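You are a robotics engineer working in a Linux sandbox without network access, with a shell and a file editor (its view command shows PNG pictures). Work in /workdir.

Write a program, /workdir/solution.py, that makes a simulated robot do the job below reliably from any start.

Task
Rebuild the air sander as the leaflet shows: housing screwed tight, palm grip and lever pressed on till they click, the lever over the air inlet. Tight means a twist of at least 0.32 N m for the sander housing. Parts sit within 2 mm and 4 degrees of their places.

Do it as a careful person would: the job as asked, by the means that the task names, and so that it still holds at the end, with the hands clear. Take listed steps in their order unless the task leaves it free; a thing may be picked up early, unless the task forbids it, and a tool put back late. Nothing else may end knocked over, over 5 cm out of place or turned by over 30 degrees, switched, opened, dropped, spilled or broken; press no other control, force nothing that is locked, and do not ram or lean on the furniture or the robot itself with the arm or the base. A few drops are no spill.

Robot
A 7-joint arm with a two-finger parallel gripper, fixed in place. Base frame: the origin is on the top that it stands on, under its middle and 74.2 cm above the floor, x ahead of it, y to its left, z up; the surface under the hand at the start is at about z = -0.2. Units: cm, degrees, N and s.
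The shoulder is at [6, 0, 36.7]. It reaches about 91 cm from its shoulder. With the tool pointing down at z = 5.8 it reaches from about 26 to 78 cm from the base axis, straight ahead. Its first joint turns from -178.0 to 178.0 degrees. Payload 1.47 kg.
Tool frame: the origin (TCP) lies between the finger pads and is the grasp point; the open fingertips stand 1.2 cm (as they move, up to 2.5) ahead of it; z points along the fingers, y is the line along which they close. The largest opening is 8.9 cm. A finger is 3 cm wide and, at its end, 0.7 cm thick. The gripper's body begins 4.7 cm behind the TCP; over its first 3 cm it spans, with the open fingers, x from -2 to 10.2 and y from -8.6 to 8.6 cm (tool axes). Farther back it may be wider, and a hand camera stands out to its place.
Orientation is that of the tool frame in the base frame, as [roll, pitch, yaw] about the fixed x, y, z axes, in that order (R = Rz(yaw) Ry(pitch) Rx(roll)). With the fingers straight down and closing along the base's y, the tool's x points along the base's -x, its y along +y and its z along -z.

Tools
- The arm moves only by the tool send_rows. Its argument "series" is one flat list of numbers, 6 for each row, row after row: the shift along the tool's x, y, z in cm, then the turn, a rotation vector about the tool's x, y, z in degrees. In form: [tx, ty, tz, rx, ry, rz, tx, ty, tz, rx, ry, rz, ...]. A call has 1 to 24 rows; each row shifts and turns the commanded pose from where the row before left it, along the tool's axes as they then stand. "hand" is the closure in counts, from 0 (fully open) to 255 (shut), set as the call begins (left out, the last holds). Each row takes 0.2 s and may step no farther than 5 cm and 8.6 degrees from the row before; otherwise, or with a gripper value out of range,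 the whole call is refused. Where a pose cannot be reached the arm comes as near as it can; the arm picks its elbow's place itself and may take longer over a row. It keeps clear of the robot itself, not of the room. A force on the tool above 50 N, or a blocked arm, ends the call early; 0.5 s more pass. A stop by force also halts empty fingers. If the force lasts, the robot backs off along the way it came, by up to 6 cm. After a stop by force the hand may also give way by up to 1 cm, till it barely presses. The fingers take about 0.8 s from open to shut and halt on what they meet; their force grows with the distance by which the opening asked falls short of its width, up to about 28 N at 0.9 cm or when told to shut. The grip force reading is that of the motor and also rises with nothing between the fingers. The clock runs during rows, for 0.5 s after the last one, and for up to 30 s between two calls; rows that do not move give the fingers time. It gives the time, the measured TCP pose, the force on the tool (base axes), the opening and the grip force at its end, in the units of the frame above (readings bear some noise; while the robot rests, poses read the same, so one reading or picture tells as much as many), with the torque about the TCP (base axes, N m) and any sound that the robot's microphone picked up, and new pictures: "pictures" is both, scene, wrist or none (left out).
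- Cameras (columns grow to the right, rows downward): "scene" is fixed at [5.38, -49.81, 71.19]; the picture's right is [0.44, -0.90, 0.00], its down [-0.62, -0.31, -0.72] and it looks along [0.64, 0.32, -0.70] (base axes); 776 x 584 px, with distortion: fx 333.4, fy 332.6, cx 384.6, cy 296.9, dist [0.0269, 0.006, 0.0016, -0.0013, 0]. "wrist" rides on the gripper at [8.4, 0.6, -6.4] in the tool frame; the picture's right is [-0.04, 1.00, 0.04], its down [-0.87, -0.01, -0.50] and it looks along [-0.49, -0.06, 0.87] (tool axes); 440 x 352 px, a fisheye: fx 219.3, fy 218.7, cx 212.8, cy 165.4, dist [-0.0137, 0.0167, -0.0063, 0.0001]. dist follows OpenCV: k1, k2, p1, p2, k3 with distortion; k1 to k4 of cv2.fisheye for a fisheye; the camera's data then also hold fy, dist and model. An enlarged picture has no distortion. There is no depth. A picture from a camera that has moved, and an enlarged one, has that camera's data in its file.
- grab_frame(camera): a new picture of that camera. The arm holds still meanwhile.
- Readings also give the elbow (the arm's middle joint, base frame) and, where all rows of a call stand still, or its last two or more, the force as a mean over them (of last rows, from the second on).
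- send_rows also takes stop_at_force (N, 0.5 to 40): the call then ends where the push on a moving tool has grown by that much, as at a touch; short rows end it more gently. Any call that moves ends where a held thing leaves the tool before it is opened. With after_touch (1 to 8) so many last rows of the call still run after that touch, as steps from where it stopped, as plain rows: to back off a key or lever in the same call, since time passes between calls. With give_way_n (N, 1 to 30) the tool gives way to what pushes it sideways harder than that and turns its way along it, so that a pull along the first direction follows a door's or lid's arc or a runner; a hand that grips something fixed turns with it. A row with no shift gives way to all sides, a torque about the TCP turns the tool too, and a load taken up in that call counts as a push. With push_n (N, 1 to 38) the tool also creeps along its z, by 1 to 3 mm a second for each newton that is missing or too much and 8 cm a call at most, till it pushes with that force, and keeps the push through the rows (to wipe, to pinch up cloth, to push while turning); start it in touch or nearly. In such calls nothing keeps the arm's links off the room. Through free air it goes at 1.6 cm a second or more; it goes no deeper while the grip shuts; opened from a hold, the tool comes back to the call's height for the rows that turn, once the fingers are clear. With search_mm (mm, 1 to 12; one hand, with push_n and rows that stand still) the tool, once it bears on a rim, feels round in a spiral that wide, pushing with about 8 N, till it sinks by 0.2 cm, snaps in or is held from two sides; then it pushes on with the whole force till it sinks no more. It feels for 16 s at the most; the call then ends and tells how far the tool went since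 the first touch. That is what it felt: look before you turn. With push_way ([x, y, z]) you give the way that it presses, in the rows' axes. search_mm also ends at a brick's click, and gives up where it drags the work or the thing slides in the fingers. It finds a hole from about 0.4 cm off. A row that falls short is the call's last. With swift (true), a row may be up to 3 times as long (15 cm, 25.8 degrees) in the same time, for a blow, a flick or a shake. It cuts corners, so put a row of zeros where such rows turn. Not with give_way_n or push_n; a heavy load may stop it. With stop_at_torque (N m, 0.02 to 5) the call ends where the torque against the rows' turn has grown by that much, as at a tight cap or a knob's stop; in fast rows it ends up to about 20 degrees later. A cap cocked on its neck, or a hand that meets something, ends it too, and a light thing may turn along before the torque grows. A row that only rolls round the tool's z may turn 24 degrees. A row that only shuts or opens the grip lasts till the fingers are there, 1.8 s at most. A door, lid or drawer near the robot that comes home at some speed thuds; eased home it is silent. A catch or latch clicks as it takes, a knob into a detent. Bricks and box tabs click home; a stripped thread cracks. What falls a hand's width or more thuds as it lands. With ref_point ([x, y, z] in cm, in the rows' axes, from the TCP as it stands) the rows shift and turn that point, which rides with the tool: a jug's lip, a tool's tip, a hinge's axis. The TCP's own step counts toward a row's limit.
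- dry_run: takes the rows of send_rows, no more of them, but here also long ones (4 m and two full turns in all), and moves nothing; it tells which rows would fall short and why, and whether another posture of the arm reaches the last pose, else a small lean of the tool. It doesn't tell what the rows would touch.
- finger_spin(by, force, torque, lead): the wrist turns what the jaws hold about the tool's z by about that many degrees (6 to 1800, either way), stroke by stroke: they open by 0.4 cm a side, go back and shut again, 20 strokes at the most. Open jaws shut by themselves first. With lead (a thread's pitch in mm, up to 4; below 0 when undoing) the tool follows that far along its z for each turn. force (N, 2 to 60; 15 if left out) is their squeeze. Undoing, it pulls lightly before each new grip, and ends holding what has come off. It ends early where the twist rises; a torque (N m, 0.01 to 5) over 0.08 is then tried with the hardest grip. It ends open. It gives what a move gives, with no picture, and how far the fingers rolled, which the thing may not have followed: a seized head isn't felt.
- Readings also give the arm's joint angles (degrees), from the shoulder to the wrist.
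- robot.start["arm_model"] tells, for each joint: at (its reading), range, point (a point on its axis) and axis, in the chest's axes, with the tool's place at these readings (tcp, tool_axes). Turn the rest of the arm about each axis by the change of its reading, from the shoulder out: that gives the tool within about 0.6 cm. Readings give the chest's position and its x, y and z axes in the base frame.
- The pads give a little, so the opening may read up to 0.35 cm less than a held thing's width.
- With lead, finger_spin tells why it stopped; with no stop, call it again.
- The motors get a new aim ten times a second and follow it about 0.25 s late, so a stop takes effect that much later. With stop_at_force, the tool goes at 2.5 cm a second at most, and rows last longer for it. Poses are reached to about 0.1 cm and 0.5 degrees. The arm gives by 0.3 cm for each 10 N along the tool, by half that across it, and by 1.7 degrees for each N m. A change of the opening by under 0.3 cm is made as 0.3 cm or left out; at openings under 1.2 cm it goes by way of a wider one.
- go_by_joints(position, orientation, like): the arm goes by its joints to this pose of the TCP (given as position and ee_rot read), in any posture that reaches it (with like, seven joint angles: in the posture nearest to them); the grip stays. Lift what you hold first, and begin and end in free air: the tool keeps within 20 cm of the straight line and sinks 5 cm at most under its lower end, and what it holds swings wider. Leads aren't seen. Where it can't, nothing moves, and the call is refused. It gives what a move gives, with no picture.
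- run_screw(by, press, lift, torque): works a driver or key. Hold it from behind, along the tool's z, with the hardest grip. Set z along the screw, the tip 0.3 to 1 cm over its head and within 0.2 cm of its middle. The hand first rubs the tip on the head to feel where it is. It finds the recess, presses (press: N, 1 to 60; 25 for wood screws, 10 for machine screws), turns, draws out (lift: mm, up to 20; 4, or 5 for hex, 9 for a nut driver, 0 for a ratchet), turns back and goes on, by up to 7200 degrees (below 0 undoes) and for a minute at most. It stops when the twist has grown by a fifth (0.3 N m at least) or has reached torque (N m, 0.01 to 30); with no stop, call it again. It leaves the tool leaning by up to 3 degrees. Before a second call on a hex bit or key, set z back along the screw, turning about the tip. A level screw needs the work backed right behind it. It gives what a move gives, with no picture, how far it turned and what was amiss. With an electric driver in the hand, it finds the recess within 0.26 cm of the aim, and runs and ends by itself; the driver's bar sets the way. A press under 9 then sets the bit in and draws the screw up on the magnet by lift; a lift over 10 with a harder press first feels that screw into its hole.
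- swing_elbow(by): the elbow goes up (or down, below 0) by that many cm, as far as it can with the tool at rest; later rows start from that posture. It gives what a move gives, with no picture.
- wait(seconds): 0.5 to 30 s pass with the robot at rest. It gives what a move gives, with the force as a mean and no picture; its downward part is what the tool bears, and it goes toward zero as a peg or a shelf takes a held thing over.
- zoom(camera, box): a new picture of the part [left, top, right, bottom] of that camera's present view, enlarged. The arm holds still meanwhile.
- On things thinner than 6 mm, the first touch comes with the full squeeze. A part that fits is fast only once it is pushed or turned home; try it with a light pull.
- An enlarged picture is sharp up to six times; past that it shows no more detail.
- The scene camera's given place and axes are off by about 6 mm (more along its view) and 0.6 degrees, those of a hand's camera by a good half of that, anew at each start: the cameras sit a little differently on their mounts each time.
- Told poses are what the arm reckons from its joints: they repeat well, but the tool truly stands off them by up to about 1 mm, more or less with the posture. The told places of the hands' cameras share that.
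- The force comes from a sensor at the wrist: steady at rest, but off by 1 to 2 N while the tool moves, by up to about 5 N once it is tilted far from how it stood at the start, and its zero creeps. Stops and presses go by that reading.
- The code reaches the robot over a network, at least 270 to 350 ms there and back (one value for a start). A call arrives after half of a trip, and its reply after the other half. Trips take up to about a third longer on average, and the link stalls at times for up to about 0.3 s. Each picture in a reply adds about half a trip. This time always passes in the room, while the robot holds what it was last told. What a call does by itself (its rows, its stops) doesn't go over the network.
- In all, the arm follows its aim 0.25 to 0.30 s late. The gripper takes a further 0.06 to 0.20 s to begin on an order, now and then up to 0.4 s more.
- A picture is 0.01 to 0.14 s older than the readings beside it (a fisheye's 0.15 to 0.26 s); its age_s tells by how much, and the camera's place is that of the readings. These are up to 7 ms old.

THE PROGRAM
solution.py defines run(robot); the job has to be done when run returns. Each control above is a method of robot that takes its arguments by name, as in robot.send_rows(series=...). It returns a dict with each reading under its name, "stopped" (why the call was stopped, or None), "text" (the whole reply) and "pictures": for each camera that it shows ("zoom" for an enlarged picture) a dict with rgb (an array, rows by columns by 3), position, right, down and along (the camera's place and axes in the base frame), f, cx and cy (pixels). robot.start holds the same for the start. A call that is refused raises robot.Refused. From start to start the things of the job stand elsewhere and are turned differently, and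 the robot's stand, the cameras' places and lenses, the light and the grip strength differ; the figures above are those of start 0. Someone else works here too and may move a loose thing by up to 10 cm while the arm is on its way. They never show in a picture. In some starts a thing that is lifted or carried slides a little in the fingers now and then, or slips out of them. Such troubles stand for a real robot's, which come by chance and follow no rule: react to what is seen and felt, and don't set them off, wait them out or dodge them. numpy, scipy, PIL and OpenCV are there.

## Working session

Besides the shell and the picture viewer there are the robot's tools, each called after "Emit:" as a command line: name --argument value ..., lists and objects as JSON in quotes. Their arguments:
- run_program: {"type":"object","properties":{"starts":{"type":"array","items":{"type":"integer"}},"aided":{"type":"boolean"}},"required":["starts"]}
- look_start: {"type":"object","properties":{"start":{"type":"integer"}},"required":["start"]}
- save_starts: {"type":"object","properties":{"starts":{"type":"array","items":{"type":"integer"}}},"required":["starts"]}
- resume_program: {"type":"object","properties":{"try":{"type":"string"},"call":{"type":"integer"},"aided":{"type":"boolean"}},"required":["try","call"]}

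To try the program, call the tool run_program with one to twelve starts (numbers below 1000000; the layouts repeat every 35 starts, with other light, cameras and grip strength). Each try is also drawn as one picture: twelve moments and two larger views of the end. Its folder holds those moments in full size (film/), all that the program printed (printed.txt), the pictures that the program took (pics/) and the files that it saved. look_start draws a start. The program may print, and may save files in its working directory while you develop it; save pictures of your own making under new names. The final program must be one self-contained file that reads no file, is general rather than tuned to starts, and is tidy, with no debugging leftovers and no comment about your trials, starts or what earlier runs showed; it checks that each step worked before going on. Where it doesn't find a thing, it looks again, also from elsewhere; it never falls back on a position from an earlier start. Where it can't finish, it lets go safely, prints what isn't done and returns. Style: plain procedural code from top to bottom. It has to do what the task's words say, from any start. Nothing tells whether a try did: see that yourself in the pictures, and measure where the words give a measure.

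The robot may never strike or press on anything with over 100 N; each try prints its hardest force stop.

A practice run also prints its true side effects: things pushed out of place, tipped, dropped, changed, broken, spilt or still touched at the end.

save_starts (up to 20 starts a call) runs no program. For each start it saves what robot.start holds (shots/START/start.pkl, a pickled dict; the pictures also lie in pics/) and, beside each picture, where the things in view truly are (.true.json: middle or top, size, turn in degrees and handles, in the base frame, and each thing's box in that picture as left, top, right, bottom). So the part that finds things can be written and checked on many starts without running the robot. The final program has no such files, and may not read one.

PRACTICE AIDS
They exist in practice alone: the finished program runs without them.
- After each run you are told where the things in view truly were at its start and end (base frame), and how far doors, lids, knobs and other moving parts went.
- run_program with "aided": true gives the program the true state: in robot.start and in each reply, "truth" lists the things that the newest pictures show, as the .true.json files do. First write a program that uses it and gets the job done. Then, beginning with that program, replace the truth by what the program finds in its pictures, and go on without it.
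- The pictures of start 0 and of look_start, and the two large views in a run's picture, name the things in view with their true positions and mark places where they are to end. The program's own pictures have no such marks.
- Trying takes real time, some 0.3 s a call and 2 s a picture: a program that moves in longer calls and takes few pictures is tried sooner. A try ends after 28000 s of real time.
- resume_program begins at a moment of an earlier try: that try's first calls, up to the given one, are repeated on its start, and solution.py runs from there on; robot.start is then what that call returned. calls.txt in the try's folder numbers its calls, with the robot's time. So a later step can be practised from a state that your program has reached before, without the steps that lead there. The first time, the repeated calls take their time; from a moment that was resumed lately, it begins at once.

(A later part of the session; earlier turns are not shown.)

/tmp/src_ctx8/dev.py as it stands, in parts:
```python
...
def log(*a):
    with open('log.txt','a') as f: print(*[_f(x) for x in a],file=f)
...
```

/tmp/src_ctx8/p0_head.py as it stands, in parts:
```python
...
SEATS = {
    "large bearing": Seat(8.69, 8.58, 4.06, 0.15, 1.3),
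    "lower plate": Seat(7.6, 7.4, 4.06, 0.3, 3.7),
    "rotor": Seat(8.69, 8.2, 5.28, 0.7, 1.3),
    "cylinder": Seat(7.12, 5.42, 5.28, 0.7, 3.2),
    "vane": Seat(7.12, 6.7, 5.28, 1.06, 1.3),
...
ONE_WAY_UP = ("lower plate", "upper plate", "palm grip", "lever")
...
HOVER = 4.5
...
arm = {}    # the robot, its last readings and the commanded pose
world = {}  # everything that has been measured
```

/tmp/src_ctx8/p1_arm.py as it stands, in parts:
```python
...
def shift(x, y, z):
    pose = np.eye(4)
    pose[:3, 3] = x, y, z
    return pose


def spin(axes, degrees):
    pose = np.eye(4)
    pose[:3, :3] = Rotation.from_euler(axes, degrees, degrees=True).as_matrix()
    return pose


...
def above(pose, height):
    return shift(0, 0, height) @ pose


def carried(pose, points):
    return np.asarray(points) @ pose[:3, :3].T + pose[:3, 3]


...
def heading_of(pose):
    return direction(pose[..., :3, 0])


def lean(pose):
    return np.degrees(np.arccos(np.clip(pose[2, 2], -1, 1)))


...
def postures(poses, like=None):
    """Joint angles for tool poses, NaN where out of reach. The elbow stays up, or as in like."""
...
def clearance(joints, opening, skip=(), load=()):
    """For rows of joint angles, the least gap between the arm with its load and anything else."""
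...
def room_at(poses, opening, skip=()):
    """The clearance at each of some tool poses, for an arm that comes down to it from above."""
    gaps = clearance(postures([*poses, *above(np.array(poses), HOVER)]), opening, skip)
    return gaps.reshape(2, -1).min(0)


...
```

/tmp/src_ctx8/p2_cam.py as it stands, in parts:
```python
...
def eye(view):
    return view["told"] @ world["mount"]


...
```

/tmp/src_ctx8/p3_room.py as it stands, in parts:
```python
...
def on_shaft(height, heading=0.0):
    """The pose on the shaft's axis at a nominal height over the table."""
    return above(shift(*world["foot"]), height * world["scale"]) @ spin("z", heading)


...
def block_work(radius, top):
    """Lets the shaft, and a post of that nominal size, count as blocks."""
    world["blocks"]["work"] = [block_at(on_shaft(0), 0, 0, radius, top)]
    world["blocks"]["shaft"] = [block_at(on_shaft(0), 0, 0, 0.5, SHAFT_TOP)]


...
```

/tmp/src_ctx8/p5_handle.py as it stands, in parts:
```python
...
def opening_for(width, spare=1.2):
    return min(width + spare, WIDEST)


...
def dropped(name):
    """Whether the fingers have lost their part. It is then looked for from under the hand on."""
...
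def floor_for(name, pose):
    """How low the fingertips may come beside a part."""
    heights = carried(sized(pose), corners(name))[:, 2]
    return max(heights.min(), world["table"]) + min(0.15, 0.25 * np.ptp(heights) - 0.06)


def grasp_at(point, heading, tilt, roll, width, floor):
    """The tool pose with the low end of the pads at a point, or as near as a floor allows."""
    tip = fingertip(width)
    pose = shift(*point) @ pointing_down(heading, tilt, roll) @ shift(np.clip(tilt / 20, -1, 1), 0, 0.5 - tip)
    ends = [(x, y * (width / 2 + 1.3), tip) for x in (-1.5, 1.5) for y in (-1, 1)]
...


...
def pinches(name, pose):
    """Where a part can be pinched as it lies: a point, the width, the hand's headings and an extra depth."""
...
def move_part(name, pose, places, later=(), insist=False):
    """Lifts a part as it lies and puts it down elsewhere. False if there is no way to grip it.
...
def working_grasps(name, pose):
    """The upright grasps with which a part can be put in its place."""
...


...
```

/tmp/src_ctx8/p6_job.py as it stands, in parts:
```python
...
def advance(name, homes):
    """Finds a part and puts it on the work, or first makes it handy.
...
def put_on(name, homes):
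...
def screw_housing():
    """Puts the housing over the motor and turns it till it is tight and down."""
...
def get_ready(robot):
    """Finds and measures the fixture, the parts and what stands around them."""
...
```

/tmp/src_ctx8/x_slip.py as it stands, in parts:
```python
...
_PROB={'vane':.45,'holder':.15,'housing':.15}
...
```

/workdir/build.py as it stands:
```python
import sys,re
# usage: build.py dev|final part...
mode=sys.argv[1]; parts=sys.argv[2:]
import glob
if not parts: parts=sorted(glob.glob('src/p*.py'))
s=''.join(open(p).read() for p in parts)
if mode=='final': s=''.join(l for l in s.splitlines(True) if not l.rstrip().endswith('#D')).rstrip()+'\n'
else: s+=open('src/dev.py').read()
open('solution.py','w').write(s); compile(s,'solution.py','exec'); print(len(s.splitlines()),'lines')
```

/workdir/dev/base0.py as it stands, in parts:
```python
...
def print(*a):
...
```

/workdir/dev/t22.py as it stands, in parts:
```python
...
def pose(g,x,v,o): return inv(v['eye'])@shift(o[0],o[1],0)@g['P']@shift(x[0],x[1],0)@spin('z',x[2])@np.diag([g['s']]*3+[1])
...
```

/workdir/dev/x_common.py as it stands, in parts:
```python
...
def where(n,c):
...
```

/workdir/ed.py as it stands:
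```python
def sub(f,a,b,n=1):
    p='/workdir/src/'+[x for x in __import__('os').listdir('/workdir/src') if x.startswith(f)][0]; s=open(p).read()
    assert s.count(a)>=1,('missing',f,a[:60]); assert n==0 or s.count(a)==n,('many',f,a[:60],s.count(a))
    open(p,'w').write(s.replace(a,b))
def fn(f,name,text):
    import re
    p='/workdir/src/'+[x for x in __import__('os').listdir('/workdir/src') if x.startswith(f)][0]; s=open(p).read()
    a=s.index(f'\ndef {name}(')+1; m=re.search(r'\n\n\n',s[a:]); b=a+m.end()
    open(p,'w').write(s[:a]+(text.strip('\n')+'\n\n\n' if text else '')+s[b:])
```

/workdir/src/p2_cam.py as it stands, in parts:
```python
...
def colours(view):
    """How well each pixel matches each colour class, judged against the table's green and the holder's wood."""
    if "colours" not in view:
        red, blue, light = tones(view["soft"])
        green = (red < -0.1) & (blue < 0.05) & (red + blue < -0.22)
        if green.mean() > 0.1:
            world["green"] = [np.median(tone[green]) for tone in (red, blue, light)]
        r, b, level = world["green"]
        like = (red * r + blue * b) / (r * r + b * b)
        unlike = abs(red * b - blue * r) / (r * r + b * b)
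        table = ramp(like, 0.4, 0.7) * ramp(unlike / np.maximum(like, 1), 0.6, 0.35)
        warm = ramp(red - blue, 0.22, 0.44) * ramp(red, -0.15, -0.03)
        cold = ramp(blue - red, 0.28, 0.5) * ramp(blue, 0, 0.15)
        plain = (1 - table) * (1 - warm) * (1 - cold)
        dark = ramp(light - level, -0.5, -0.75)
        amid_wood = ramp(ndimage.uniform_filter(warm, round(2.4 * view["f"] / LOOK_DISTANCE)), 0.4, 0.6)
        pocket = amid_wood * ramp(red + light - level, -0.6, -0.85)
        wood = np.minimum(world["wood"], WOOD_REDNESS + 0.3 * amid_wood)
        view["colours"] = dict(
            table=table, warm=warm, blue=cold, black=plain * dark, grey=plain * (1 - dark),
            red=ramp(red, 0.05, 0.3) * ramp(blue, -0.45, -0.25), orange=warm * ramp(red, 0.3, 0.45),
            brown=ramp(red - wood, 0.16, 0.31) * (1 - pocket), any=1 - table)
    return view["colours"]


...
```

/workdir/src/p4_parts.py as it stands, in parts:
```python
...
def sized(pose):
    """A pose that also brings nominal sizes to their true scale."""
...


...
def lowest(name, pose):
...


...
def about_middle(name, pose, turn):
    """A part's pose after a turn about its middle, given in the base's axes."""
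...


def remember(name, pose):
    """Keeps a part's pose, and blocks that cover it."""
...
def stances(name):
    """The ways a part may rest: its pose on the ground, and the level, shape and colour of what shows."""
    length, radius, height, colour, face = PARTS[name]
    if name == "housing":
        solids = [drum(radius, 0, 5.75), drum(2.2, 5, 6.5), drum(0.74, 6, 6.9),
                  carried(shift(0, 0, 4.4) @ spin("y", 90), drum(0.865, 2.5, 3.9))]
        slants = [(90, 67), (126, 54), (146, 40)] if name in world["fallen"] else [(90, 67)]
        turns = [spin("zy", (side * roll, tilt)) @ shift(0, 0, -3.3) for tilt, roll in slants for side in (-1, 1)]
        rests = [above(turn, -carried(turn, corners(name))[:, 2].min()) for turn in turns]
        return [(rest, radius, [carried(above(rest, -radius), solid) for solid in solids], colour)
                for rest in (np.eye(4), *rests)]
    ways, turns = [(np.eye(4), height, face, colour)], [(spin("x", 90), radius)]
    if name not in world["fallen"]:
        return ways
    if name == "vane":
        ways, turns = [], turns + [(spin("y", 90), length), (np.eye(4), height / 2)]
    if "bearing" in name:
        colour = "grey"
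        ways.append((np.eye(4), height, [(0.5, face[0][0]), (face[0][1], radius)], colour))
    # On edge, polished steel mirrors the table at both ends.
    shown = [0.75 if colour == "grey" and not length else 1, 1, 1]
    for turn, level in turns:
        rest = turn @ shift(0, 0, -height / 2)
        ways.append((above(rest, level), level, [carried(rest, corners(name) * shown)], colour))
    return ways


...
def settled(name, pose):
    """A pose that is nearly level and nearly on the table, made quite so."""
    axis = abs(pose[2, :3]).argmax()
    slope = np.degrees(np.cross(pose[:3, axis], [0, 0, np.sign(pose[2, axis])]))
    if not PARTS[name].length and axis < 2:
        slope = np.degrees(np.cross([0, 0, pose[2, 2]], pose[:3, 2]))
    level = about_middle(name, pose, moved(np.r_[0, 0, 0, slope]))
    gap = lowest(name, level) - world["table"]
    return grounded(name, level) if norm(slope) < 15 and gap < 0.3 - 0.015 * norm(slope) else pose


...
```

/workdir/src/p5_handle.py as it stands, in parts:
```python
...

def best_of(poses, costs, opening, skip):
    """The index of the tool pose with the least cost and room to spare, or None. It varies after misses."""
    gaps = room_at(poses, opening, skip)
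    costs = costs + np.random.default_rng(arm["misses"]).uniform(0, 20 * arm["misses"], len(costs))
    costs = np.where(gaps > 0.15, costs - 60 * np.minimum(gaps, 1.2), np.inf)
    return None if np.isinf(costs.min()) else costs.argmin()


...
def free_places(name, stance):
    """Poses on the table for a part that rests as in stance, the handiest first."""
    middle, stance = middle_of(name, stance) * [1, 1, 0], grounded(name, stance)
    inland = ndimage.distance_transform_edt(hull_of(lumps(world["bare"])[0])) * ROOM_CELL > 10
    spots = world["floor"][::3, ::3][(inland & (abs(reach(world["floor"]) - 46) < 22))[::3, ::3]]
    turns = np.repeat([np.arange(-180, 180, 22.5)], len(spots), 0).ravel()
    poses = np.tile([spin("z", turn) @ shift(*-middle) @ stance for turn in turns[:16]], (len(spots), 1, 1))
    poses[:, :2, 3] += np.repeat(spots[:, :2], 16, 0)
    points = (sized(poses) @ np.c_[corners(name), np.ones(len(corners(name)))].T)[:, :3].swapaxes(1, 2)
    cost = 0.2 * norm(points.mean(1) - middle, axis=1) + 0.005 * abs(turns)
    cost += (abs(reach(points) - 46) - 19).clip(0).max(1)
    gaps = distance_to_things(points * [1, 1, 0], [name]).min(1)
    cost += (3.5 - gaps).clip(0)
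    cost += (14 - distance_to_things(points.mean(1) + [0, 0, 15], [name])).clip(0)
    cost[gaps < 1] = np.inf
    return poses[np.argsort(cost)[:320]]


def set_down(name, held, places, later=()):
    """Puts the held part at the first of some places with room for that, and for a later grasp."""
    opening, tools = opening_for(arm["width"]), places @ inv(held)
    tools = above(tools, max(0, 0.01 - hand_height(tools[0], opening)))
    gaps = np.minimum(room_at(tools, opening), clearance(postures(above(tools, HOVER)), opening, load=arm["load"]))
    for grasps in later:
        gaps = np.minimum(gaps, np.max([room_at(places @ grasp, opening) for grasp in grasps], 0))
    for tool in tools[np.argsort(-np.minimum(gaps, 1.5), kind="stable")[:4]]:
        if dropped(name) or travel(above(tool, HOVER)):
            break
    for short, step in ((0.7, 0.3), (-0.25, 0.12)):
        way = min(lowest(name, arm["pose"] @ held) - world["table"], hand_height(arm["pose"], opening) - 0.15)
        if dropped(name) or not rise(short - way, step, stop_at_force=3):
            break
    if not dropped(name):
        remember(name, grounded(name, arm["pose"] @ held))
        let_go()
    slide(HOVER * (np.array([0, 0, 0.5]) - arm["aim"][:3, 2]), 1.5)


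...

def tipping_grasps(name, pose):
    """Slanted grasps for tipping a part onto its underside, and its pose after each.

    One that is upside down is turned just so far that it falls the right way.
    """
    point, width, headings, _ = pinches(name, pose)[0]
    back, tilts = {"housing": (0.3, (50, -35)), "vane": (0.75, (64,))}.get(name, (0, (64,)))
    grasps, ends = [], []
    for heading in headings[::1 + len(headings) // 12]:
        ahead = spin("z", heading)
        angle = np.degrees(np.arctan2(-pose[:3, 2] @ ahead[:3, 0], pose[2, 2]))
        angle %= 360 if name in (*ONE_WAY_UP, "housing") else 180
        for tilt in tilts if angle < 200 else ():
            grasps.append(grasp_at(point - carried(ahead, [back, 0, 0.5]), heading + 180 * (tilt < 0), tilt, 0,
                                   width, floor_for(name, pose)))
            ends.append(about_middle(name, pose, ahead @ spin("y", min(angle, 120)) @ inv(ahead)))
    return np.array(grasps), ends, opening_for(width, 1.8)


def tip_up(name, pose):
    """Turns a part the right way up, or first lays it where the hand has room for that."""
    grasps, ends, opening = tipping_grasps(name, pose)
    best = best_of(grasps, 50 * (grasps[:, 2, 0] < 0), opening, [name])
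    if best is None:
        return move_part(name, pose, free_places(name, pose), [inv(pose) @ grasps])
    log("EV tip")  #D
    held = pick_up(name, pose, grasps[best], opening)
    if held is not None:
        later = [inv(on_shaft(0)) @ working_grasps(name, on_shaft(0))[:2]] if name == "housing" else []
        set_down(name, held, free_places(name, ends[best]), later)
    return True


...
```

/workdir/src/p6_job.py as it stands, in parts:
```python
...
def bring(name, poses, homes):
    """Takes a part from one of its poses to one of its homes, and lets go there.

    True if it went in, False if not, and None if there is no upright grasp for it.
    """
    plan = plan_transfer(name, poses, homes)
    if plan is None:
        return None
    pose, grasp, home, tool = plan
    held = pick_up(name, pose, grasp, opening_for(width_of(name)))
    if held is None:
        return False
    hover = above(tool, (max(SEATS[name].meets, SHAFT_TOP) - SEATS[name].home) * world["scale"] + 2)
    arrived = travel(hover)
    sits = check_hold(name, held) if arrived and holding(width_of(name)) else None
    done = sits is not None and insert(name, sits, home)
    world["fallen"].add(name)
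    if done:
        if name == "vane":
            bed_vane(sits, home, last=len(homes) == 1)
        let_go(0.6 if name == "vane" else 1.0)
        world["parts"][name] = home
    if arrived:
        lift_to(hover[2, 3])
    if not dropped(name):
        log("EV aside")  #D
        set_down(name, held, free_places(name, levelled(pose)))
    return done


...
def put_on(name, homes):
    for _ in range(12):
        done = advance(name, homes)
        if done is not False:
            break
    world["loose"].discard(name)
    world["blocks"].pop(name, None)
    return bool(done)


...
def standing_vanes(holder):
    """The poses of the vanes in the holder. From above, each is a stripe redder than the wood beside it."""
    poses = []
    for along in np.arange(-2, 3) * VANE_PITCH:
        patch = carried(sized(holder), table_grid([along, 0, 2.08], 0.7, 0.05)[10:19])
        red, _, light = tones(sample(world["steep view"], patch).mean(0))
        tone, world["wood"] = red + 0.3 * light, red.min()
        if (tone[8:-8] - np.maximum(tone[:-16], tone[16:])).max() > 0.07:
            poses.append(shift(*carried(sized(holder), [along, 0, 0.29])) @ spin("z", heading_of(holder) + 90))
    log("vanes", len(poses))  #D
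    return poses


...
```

```bash
cd /workdir && python3 - <<'E'
from ed import *
sub('p5','''def best_of(poses, costs, opening, skip):
    """The index of the tool pose with the least cost and room to spare, or None. It varies after misses."""
    gaps = room_at(poses, opening, skip)
    costs = costs + np.random.default_rng(arm["misses"]).uniform(0, 20 * arm["misses"], len(costs))
    costs = np.where(gaps > 0.15, costs - 60 * np.minimum(gaps, 1.2), np.inf)
''','''def varied(costs, spread):
    """Costs that change with each miss, so that the same choice is not made again."""
    return costs + np.random.default_rng(arm["misses"]).uniform(0, spread * arm["misses"], len(costs))


def best_of(poses, costs, opening, skip):
    """The index of the tool pose with the least cost and room to spare, or None."""
    gaps = room_at(poses, opening, skip)
    costs = np.where(gaps > 0.15, varied(costs, 20) - 60 * np.minimum(gaps, 1.2), np.inf)
''')
sub('p5','return poses[np.argsort(cost)[:320]]','return poses[np.argsort(varied(cost, 3))[:320]]')
sub('p5','''    if best is None:
        return move_part(name, pose, free_places''','''    if best is None or arm["misses"] % 3 == 2:
        return move_part(name, pose, free_places''')
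sub('p5','''    gaps = np.minimum(room_at(tools, opening), clearance(postures(above(tools, HOVER)), opening, load=arm["load"]))
''','''    gaps = clearance(postures(above(tools, HOVER)), opening, load=arm["load"])
    gaps = np.minimum(gaps, room_at(tools, opening))
''')
sub('p5','''    if not dropped(name):
        remember(name, grounded''','''    if lowest(name, arm["pose"] @ held) > world["table"] + 1.5:
        log("EV high")  #D
        world["fallen"].add(name)
    if not dropped(name):
        remember(name, grounded''')
fn('p5','tipping_grasps','''
def tipping_grasps(name, pose):
    """Slanted grasps for tipping a part onto its underside, and its pose after each.

    One that is upside down is turned just so far that it falls the right way; the housing, onto its side.
    """
    point, width, headings, _ = pinches(name, pose)[0]
    back, tilts = {"housing": (0.3, (50, -35)), "vane": (0.75, (64,))}.get(name, (0, (64,)))
    grasps, ends, floor = [], [], floor_for(name, pose)
    for heading in headings[::1 + len(headings) // 12]:
        ahead = spin("z", heading)
        hold = point - carried(ahead, [back, 0, 0.5])
        angle = np.degrees(np.arctan2(-pose[:3, 2] @ ahead[:3, 0], pose[2, 2]))
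        angle %= 360 if name in (*ONE_WAY_UP, "housing") else 180
        turn = angle - 90 if name == "housing" and angle > 110 else min(angle, 120)
        for tilt in tilts if angle < 200 else ():
            grasps.append(grasp_at(hold, heading + 180 * (tilt < 0), tilt, 0, width, floor))
            ends.append(about_middle(name, pose, ahead @ spin("y", turn) @ inv(ahead)))
    return np.array(grasps), ends, opening_for(width, 1.8)
''')
sub('p5','''        later = [inv(on_shaft(0)) @ working_grasps(name, on_shaft(0))[:2]] if name == "housing" else []
''','''        stands = name == "housing" and lean(ends[best]) < 45
        later = [working_grasps(name, np.eye(4))[:2]] if stands else []
''')
sub('p6','''    for _ in range(12):
        done = advance(name, homes)
        if done is not False:
            break
''','''    for attempt in range(14):
        done = advance(name, homes)
        if done is not False:
            break
        if attempt > 1:
            world["fallen"].add(name)
''')
sub('p2','"""How well each pixel matches each colour class, judged against the table\'s green and the holder\'s wood."""','"""How well each pixel matches each colour class, judged against the table and the holder\'s wood."""')
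sub('p6','''            poses.append(shift(*carried(sized(holder), [along, 0, 0.29])) @ spin("z", heading_of(holder) + 90))
''','''            pocket = carried(sized(holder), [along, 0, 0.29])
            poses.append(shift(*pocket) @ spin("z", heading_of(holder) + 90))
''')
sub('p4','''        turns = [spin("zy", (side * roll, tilt)) @ shift(0, 0, -3.3) for tilt, roll in slants for side in (-1, 1)]
''','''        turns = [spin("zy", (side * roll, tilt)) @ shift(0, 0, -3.3)
                 for tilt, roll in slants for side in (-1, 1)]
''')
sub('p4','''        slants = [(90, 67), (126, 54), (146, 40)] if''','''        # It lies on its side or on its dome, rolled till the inlet props it.
        slants = [(90, 67), (126, 54), (146, 40)] if''')
E
cat dev/res.py; cat src/x_slip.py; sed -n 1,64p src/x_drop.py
```

```text
# res.py TRY bodyfile [nodev]: builds a solution.py for resume_program, with the world of that try
import sys,glob,base64,zlib,pickle,subprocess
exec(open('dev/off.py').read())
VERB[0]=0
L=loadw(sys.argv[1]); lens={k:v for k,v in arm['lens'].items() if k in('model','dist','f','fy','cx','cy','told')}; lens['rgb']=np.zeros((352,440,3),'u1')
w=dict(world); w['room']=(np.minimum(w['room'],15)*4).round().astype('i1'); w.pop('views',0); w['floor']=w['floor'][66,66]
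blob=base64.b64encode(zlib.compress(pickle.dumps((w,{k:arm[k] for k in('model','chest','shoulder','camera','white')},lens)),9)).decode()
subprocess.run(['python3','build.py','dev']); s=open('solution.py').read()
body=open(sys.argv[2]).read()
s=s.replace('_run=run\n',f'''def _run(robot):
    import base64,zlib
    w,a,lens=_pk.loads(zlib.decompress(base64.b64decode("{blob}")))
    world.update(w); world['room']=w['room']/4.; world['floor']=table_grid(w['floor'],66,ROOM_CELL); arm.update(a,lens=lens,robot=robot,heard='',load=[],tag='res',misses=0)
    note(robot.start); arm['aim']=arm['pose']
'''+''.join('    '+l for l in body.splitlines(True)))
open('solution.py','w').write(s); compile(s,'s','exec'); print(len(s))
# ---- practice only: lets parts go at random moments, to exercise the recovery
_travel=travel; _R={}; _cnt={}
_PROB={'vane':.45,'holder':.15,'housing':.15}
def travel(goal,skip=()):
    import sys
    fr=sys._getframe(1); name=fr.f_locals.get('name')
    if not arm['load'] or name is None: return _travel(goal,skip)
    rng=_R.setdefault('r',np.random.default_rng(int(abs(world['foot'][0]*1e4))))
    if _cnt.get(name,0)>=(3 if name=='vane' else 1) or rng.random()>_PROB.get(name,.3): return _travel(goal,skip)
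    _cnt[name]=_cnt.get(name,0)+1; u=rng.random(); a=arm['aim']; d=(goal-a)[:3,3]; op=counts(arm['width']+1.2)
    if u<.25: send(np.zeros((4,6)),hand=op); mode='start'
    elif u<.45:
        if not _travel(goal,skip): return False
        send(np.zeros((4,6)),hand=op); mode='end'
    else:
        mid=shift(*(-d*[1,1,0]*rng.uniform(.3,.8)))@goal
        if not _travel(mid,skip): return False
        slide(d*[1,1,0]/max(norm(d[:2]),.1)*4,1.0,hand=op); mode='mid'
    send(np.zeros((4,6)),hand=255); log('EV DROP-'+mode)
    return False


def _true(name, near=None):
    T=[t for t in arm.get('truth') or [] if t['name']==_TN.get(name,name)]
    if name=='vane':
        H=world['parts']['holder']
        T=[t for t in T if all(norm(np.subtract(t['centre'],c))>.4 for c in _old) and not (t['tilt']<8 and abs(carried(inv(H),t['centre'])[1])<.5)]
    return T[0] if T else None
_old=[]
def _shots(name,place):
    arm['tag']='drop '+name
    place=np.r_[place[:2],world['table']+1]
    look_down_on(place,30); close_view(place,14); t=_true(name)
    if t is None: look_down_on(place,46); whole_view(); t=_true(name)
    log('EV DROP',name,None if t is None else (t['tilt'],round(t['centre'][2]-world['table'],1),round(norm((t['centre']-place)[:2]),1),round(norm((t['centre']-world['foot'])[:2]),1)))
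    if t is None: return None
    c=np.array(t['centre']); 
    if name=='vane': _old.append(c)
    arm['tag']='fallen '+name
    P=shift(*c-[0,0,PARTS[name].height/2])
    for apart in (0,14,14):
        if look_down_on(c,28,apart): part_view(name,P)
    if name!='vane': remember(name,P)
    return t
def _drop(name,rng,tilted):
    if name=='vane':
        holder=locate('holder'); poses=standing_vanes(holder) if holder is not None else []
        if not poses: return
        G=np.array([working_grasps('vane',p)[0] for p in poses]); b=best_of(G,abs(wrap(heading_of(G)-bearing(G[:,:3,3]))),1.5,['holder'])
        if b is None: return
        held=pick_up(name,poses[b],G[b],1.5)
    else:
        pose=locate(name)
        if pose is None: return
        w,G,C=next(loose_grasps(name,pose)); b=best_of(G,C,opening_for(w),[name])
        if b is None: return
        held=pick_up(name,pose,G[b],opening_for(w))
    if held is None: return
    a,f=arm['pose'][:3,3].copy(),world['foot']; u=rng.random()
    if tilted:
        p=free_places(name,shift(*a[:2],world['table']))[0][:3,3]
        travel(shift(*p[:2],world['table']+rng.uniform(14,18))@pointing_down(bearing(p),rng.choice([85,100,110,120]))) or travel(shift(*p[:2],world['table']+14)@pointing_down(bearing(p),85))
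        let_go()
    elif u<.2 and name=='vane': let_go()
    elif u<.6:
        travel(shift(*f[:2]+rng.normal(0,.1,2)+(name=='vane')*rng.normal(0,1,2),world['table']+14)@pointing_down(bearing(f))@shift(rng.choice([0,1.5,3]),0,0)); let_go()
    else:
        s=rng.uniform(.3,.8); p=a+(f-a)*s
        travel(shift(*p[:2],world['table']+14)@pointing_down(bearing(p))); d=(f-a)*[1,1,0]
        slide(d/norm(d)*6,1.5,hand=counts(arm['width']+1.2)); arm['load']=[]
    return _shots(name,arm['pose'][:3,3])
def run(robot):
    rng=np.random.default_rng(int(abs(robot.start['position'][0]*1000+robot.start['position'][1]*100)))
    arm['tag']='finding'
    if not get_ready(robot): return
    names=['large bearing','lower plate','rotor','cylinder','upper plate','small bearing','palm grip','lever']
    if rng.random()<.5:
        arm['tag']='build'
        fit_disc("large bearing", 28); fit_disc("lower plate", -5); fit_disc("rotor", -5, bearing(world["foot"]) + np.arange(36, 360, 72)); fit_disc("cylinder", -5)
        names=names[4:]
    for _ in range(5): _drop('vane',rng,False)
    ok=[]
    for n in names:
        t=_drop(n,rng,False)
        if t and t['tilt']<3 and t['centre'][2]-world['table']<1.1: ok.append(n)
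    for n in ok: _drop(n,rng,True)
```

```bash
cd /workdir && cat > /tmp/b.py <<'E'
world['loose'].add('housing'); world['fallen'].add('housing')
remember('housing',shift(50.4,38,world['table']+2.8)@spin('z',-20)@spin('y',90)@spin('z',67)@shift(0,0,-2.1))
block_work(2.4,8.5)
log('RESULT',screw_housing())
E
python3 dev/res.py 044_start343 /tmp/b.py; sed -n 680,686p runs/044_start343/calls.txt | cut -c1-120
```

```text
1905 lines
3276855
680 1180.9 s send_rows
681 1182.8 s send_rows
682 1184.7 s send_rows
683 1186.5 s send_rows
684 1188.8 s go_by_joints
685 1190.1 s wait
686 1190.5 s zoom
```

Emit:
resume_program --try "044_start343" --call 682 --aided true

```text
start 343: the program ran to its end; ended at 1685 s after 213 calls; force stops 1, the hardest at 50 N; side effects: none; picture: runs/045_start343/film.png
truly, at the start (base frame, cm): large bearing middle [39.0, 42.0, -0.2], turned -29.0 degrees; lower end plate middle [25.1, 13.1, 0.1], turned 144.0 degrees; slotted rotor middle [57.7, 13.5, 0.3], turned -140.0 degrees; motor cylinder middle [27.2, 39.9, 0.3], turned 126.0 degrees; rotor vane middle [8.3, 32.9, 0.7], turned -85.0 degrees; upper end plate middle [32.4, 6.3, 0.0], turned 14.0 degrees; small bearing middle [51.8, 22.4, -0.2], turned -35.0 degrees; sander housing middle [59.2, 41.0, 1.5], turned 73.0 degrees; palm grip middle [76.9, 12.8, 0.0], turned 58.0 degrees; throttle lever middle [68.4, 28.4, -0.2], turned -26.0 degrees; leaflet middle [39.0, 63.8, 13.2], turned 2.0 degrees; vane holder middle [14.2, 33.4, -0.1], turned 5.0 degrees
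truly, at the end (base frame, cm): sander housing middle [40.7, 23.8, 6.8], turned -71.0 degrees; palm grip middle [76.9, 12.8, 0.0], turned 58.0 degrees; throttle lever middle [68.4, 28.4, -0.2], turned -26.0 degrees; vane holder middle [14.2, 33.4, -0.1], turned 5.0 degrees; leaflet middle [39.0, 63.8, 13.2], turned 2.0 degrees
```

```bash
cd /workdir && grep -vE '^#|^travel|^press|^lined|^stroke' runs/045_start343/log.txt | awk '!/^fit/ || $3>0.8' | cut -c1-120
```

```text
fit housing 0.946 0.912 126.000 0.011 TRUE err [-1.3  0.1  0.1] yaw -2 tilt 130
fit housing 0.875 0.862 126.000 0.011 TRUE err [-12.  -25.    0.1] yaw 128 tilt 130
EV tip
fit housing 0.924 0.897 90.000 -0.000 TRUE err [-0.5 -0.5  0.2] yaw 0 tilt 90
fit housing 0.818 0.823 90.000 0.500 TRUE err [-13.6 -28.7   5.4] yaw -178 tilt 90
EV tip
EV lost
EV high
spot housing 0.000 [34.13 23.71  3.34] 0.000
EV s
spot housing 0.219 [64.88 26.96  3.34] 0.000
EV s
spot housing 0.048 [37.322 24.225  3.34 ] 0.000
EV s
spot housing 0.137 [34.572 55.475  3.34 ] 0.000
EV s
spot housing 0.920 [67.233 24.196  2.898] 126.000
fit housing 0.951 0.915 146.000 -0.000 TRUE err [-0.7 -0.4  2. ] yaw -0 tilt 146
fit housing 0.941 0.908 146.000 -0.000 TRUE err [-11.4 -18.9   2. ] yaw -88 tilt 146
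fit housing 0.885 0.869 126.000 1.000 TRUE err [-6.2  6.4 10.4] yaw 30 tilt 146
fit housing 0.873 0.861 126.000 1.000 TRUE err [-17.2 -18.7  10.4] yaw -105 tilt 146
EV tip
fit housing 0.943 0.910 90.000 0.500 TRUE err [-1.  -0.6  5.4] yaw 0 tilt 90
fit housing 0.832 0.832 90.000 0.500 TRUE err [-16.1 -27.7   5.4] yaw 179 tilt 90
EV tip
fit housing 0.912 0.912 0.112 -0.014 TRUE err [-0.3  0.1  0.3] yaw 0 tilt 0
again housing 0.839 [-0.008  0.011 -0.   ] 0.002
insert housing 3.900 (0, 0)
RESULT housing 0.013 0.440
inlet 0.993 289 -70.862 TRUE err [-0.6  0.6  0.4] yaw 0 tilt 0
RESULT True
cpu 89.146
```

```bash
cd /workdir && grep -B14 -m1 "EV lost" runs/045_start343/log.txt | cut -c1-220
```

```text
#30 1267.3 go_b [50.98, 29.98, 12.18] F [-0.7, -0.5, -0.1] Tz 0.010 w 7.390 [ 38  26  -3 128  12  10 -45] 
#31 1269.3 go_b [53.12, 34.21, 11.24] F [-0.6, -0.8, -0.8] Tz -0.040 w 7.390 [ 32  43  -2  92  25  55 -90] 
#32 1271.2 go_b [50.73, 37.38, 18.42] F [-0.7, -0.7, -0.5] Tz -0.110 w 7.390 [  24   60    2   57   35   98 -135] 
#33 1272.6 go_b [50.75, 37.39, 8.02] F [-0.4, -0.9, -0.7] Tz -0.110 w 7.390 [  23   72    4   52   33   92 -139] 
#34 1273.7 send [50.73, 37.38, 7.1] F [-0.6, -1.0, -0.5] Tz -0.130 w 7.390  
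#35 1276.6 send [50.73, 37.41, 3.57] F [-0.6, -0.8, -0.3] Tz -0.110 w 7.390 {'stop_at_force': 4} 
#36 1278.8 send [50.71, 37.39, 3.47] F [-0.4, -0.7, -0.7] Tz -0.110 w 5.600 {'hand': 255} 
#37 1280.3 send [50.69, 37.38, 4.7] F [-0.7, -0.9, -1.8] Tz -0.120 w 5.600  
#38 1282.7 send [50.67, 37.37, 7.94] F [-0.6, -0.6, -1.7] Tz -0.090 w 5.600 {'stop_at_force': 10} 
travel [47.904 38.013  6.998] ends [7.377 5.561] gap 2.000 via 14
#39 1285.0 go_b [50.68, 37.34, 13.45] F [-0.5, -1.0, -1.3] Tz -0.120 w 5.600 [  24   64    3   56   34   94 -138] 
#40 1287.1 go_b [50.37, 30.83, 9.18] F [-0.6, -0.5, -1.5] Tz 0.030 w 5.600 [ 38  49   2  84 -14  70 -95] 
#41 1289.4 go_b [48.08, 37.79, 13.31] F [-0.8, 0.5, -0.2] Tz 0.010 w 1.840 [ 52  34   1 109 -60  47 -55] heard: thud |  | stopped: the held thing left the tool; the commanded pose is now the measured one
#42 1290.9 wait [48.13, 37.71, 13.36] F [-0.7, 0.0, -0.1] Tz 0.040 w 0.000  
EV lost
```

```bash
cd /workdir && python3 - <<'E'
from ed import *
sub('p4','''    gap = lowest(name, level) - world["table"]
''','''    gap = lowest(name, level) - world["table"] - 0.4 * (name == "housing")
''')
E
cat > src/x_house.py <<'E'

_PROB['housing']=.6
def run(robot):
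    arm['tag']='finding'
    if not get_ready(robot): return
    log('===== housing'); arm['tag']='housing'; _cnt['housing']=-1
    print(put_on("housing", [on_shaft(SEATS["housing"].home, turn) for turn in range(0, 360, 2)]))
E
python3 build.py dev src/p*.py src/x_slip.py src/x_house.py
```

```text
1934 lines
```

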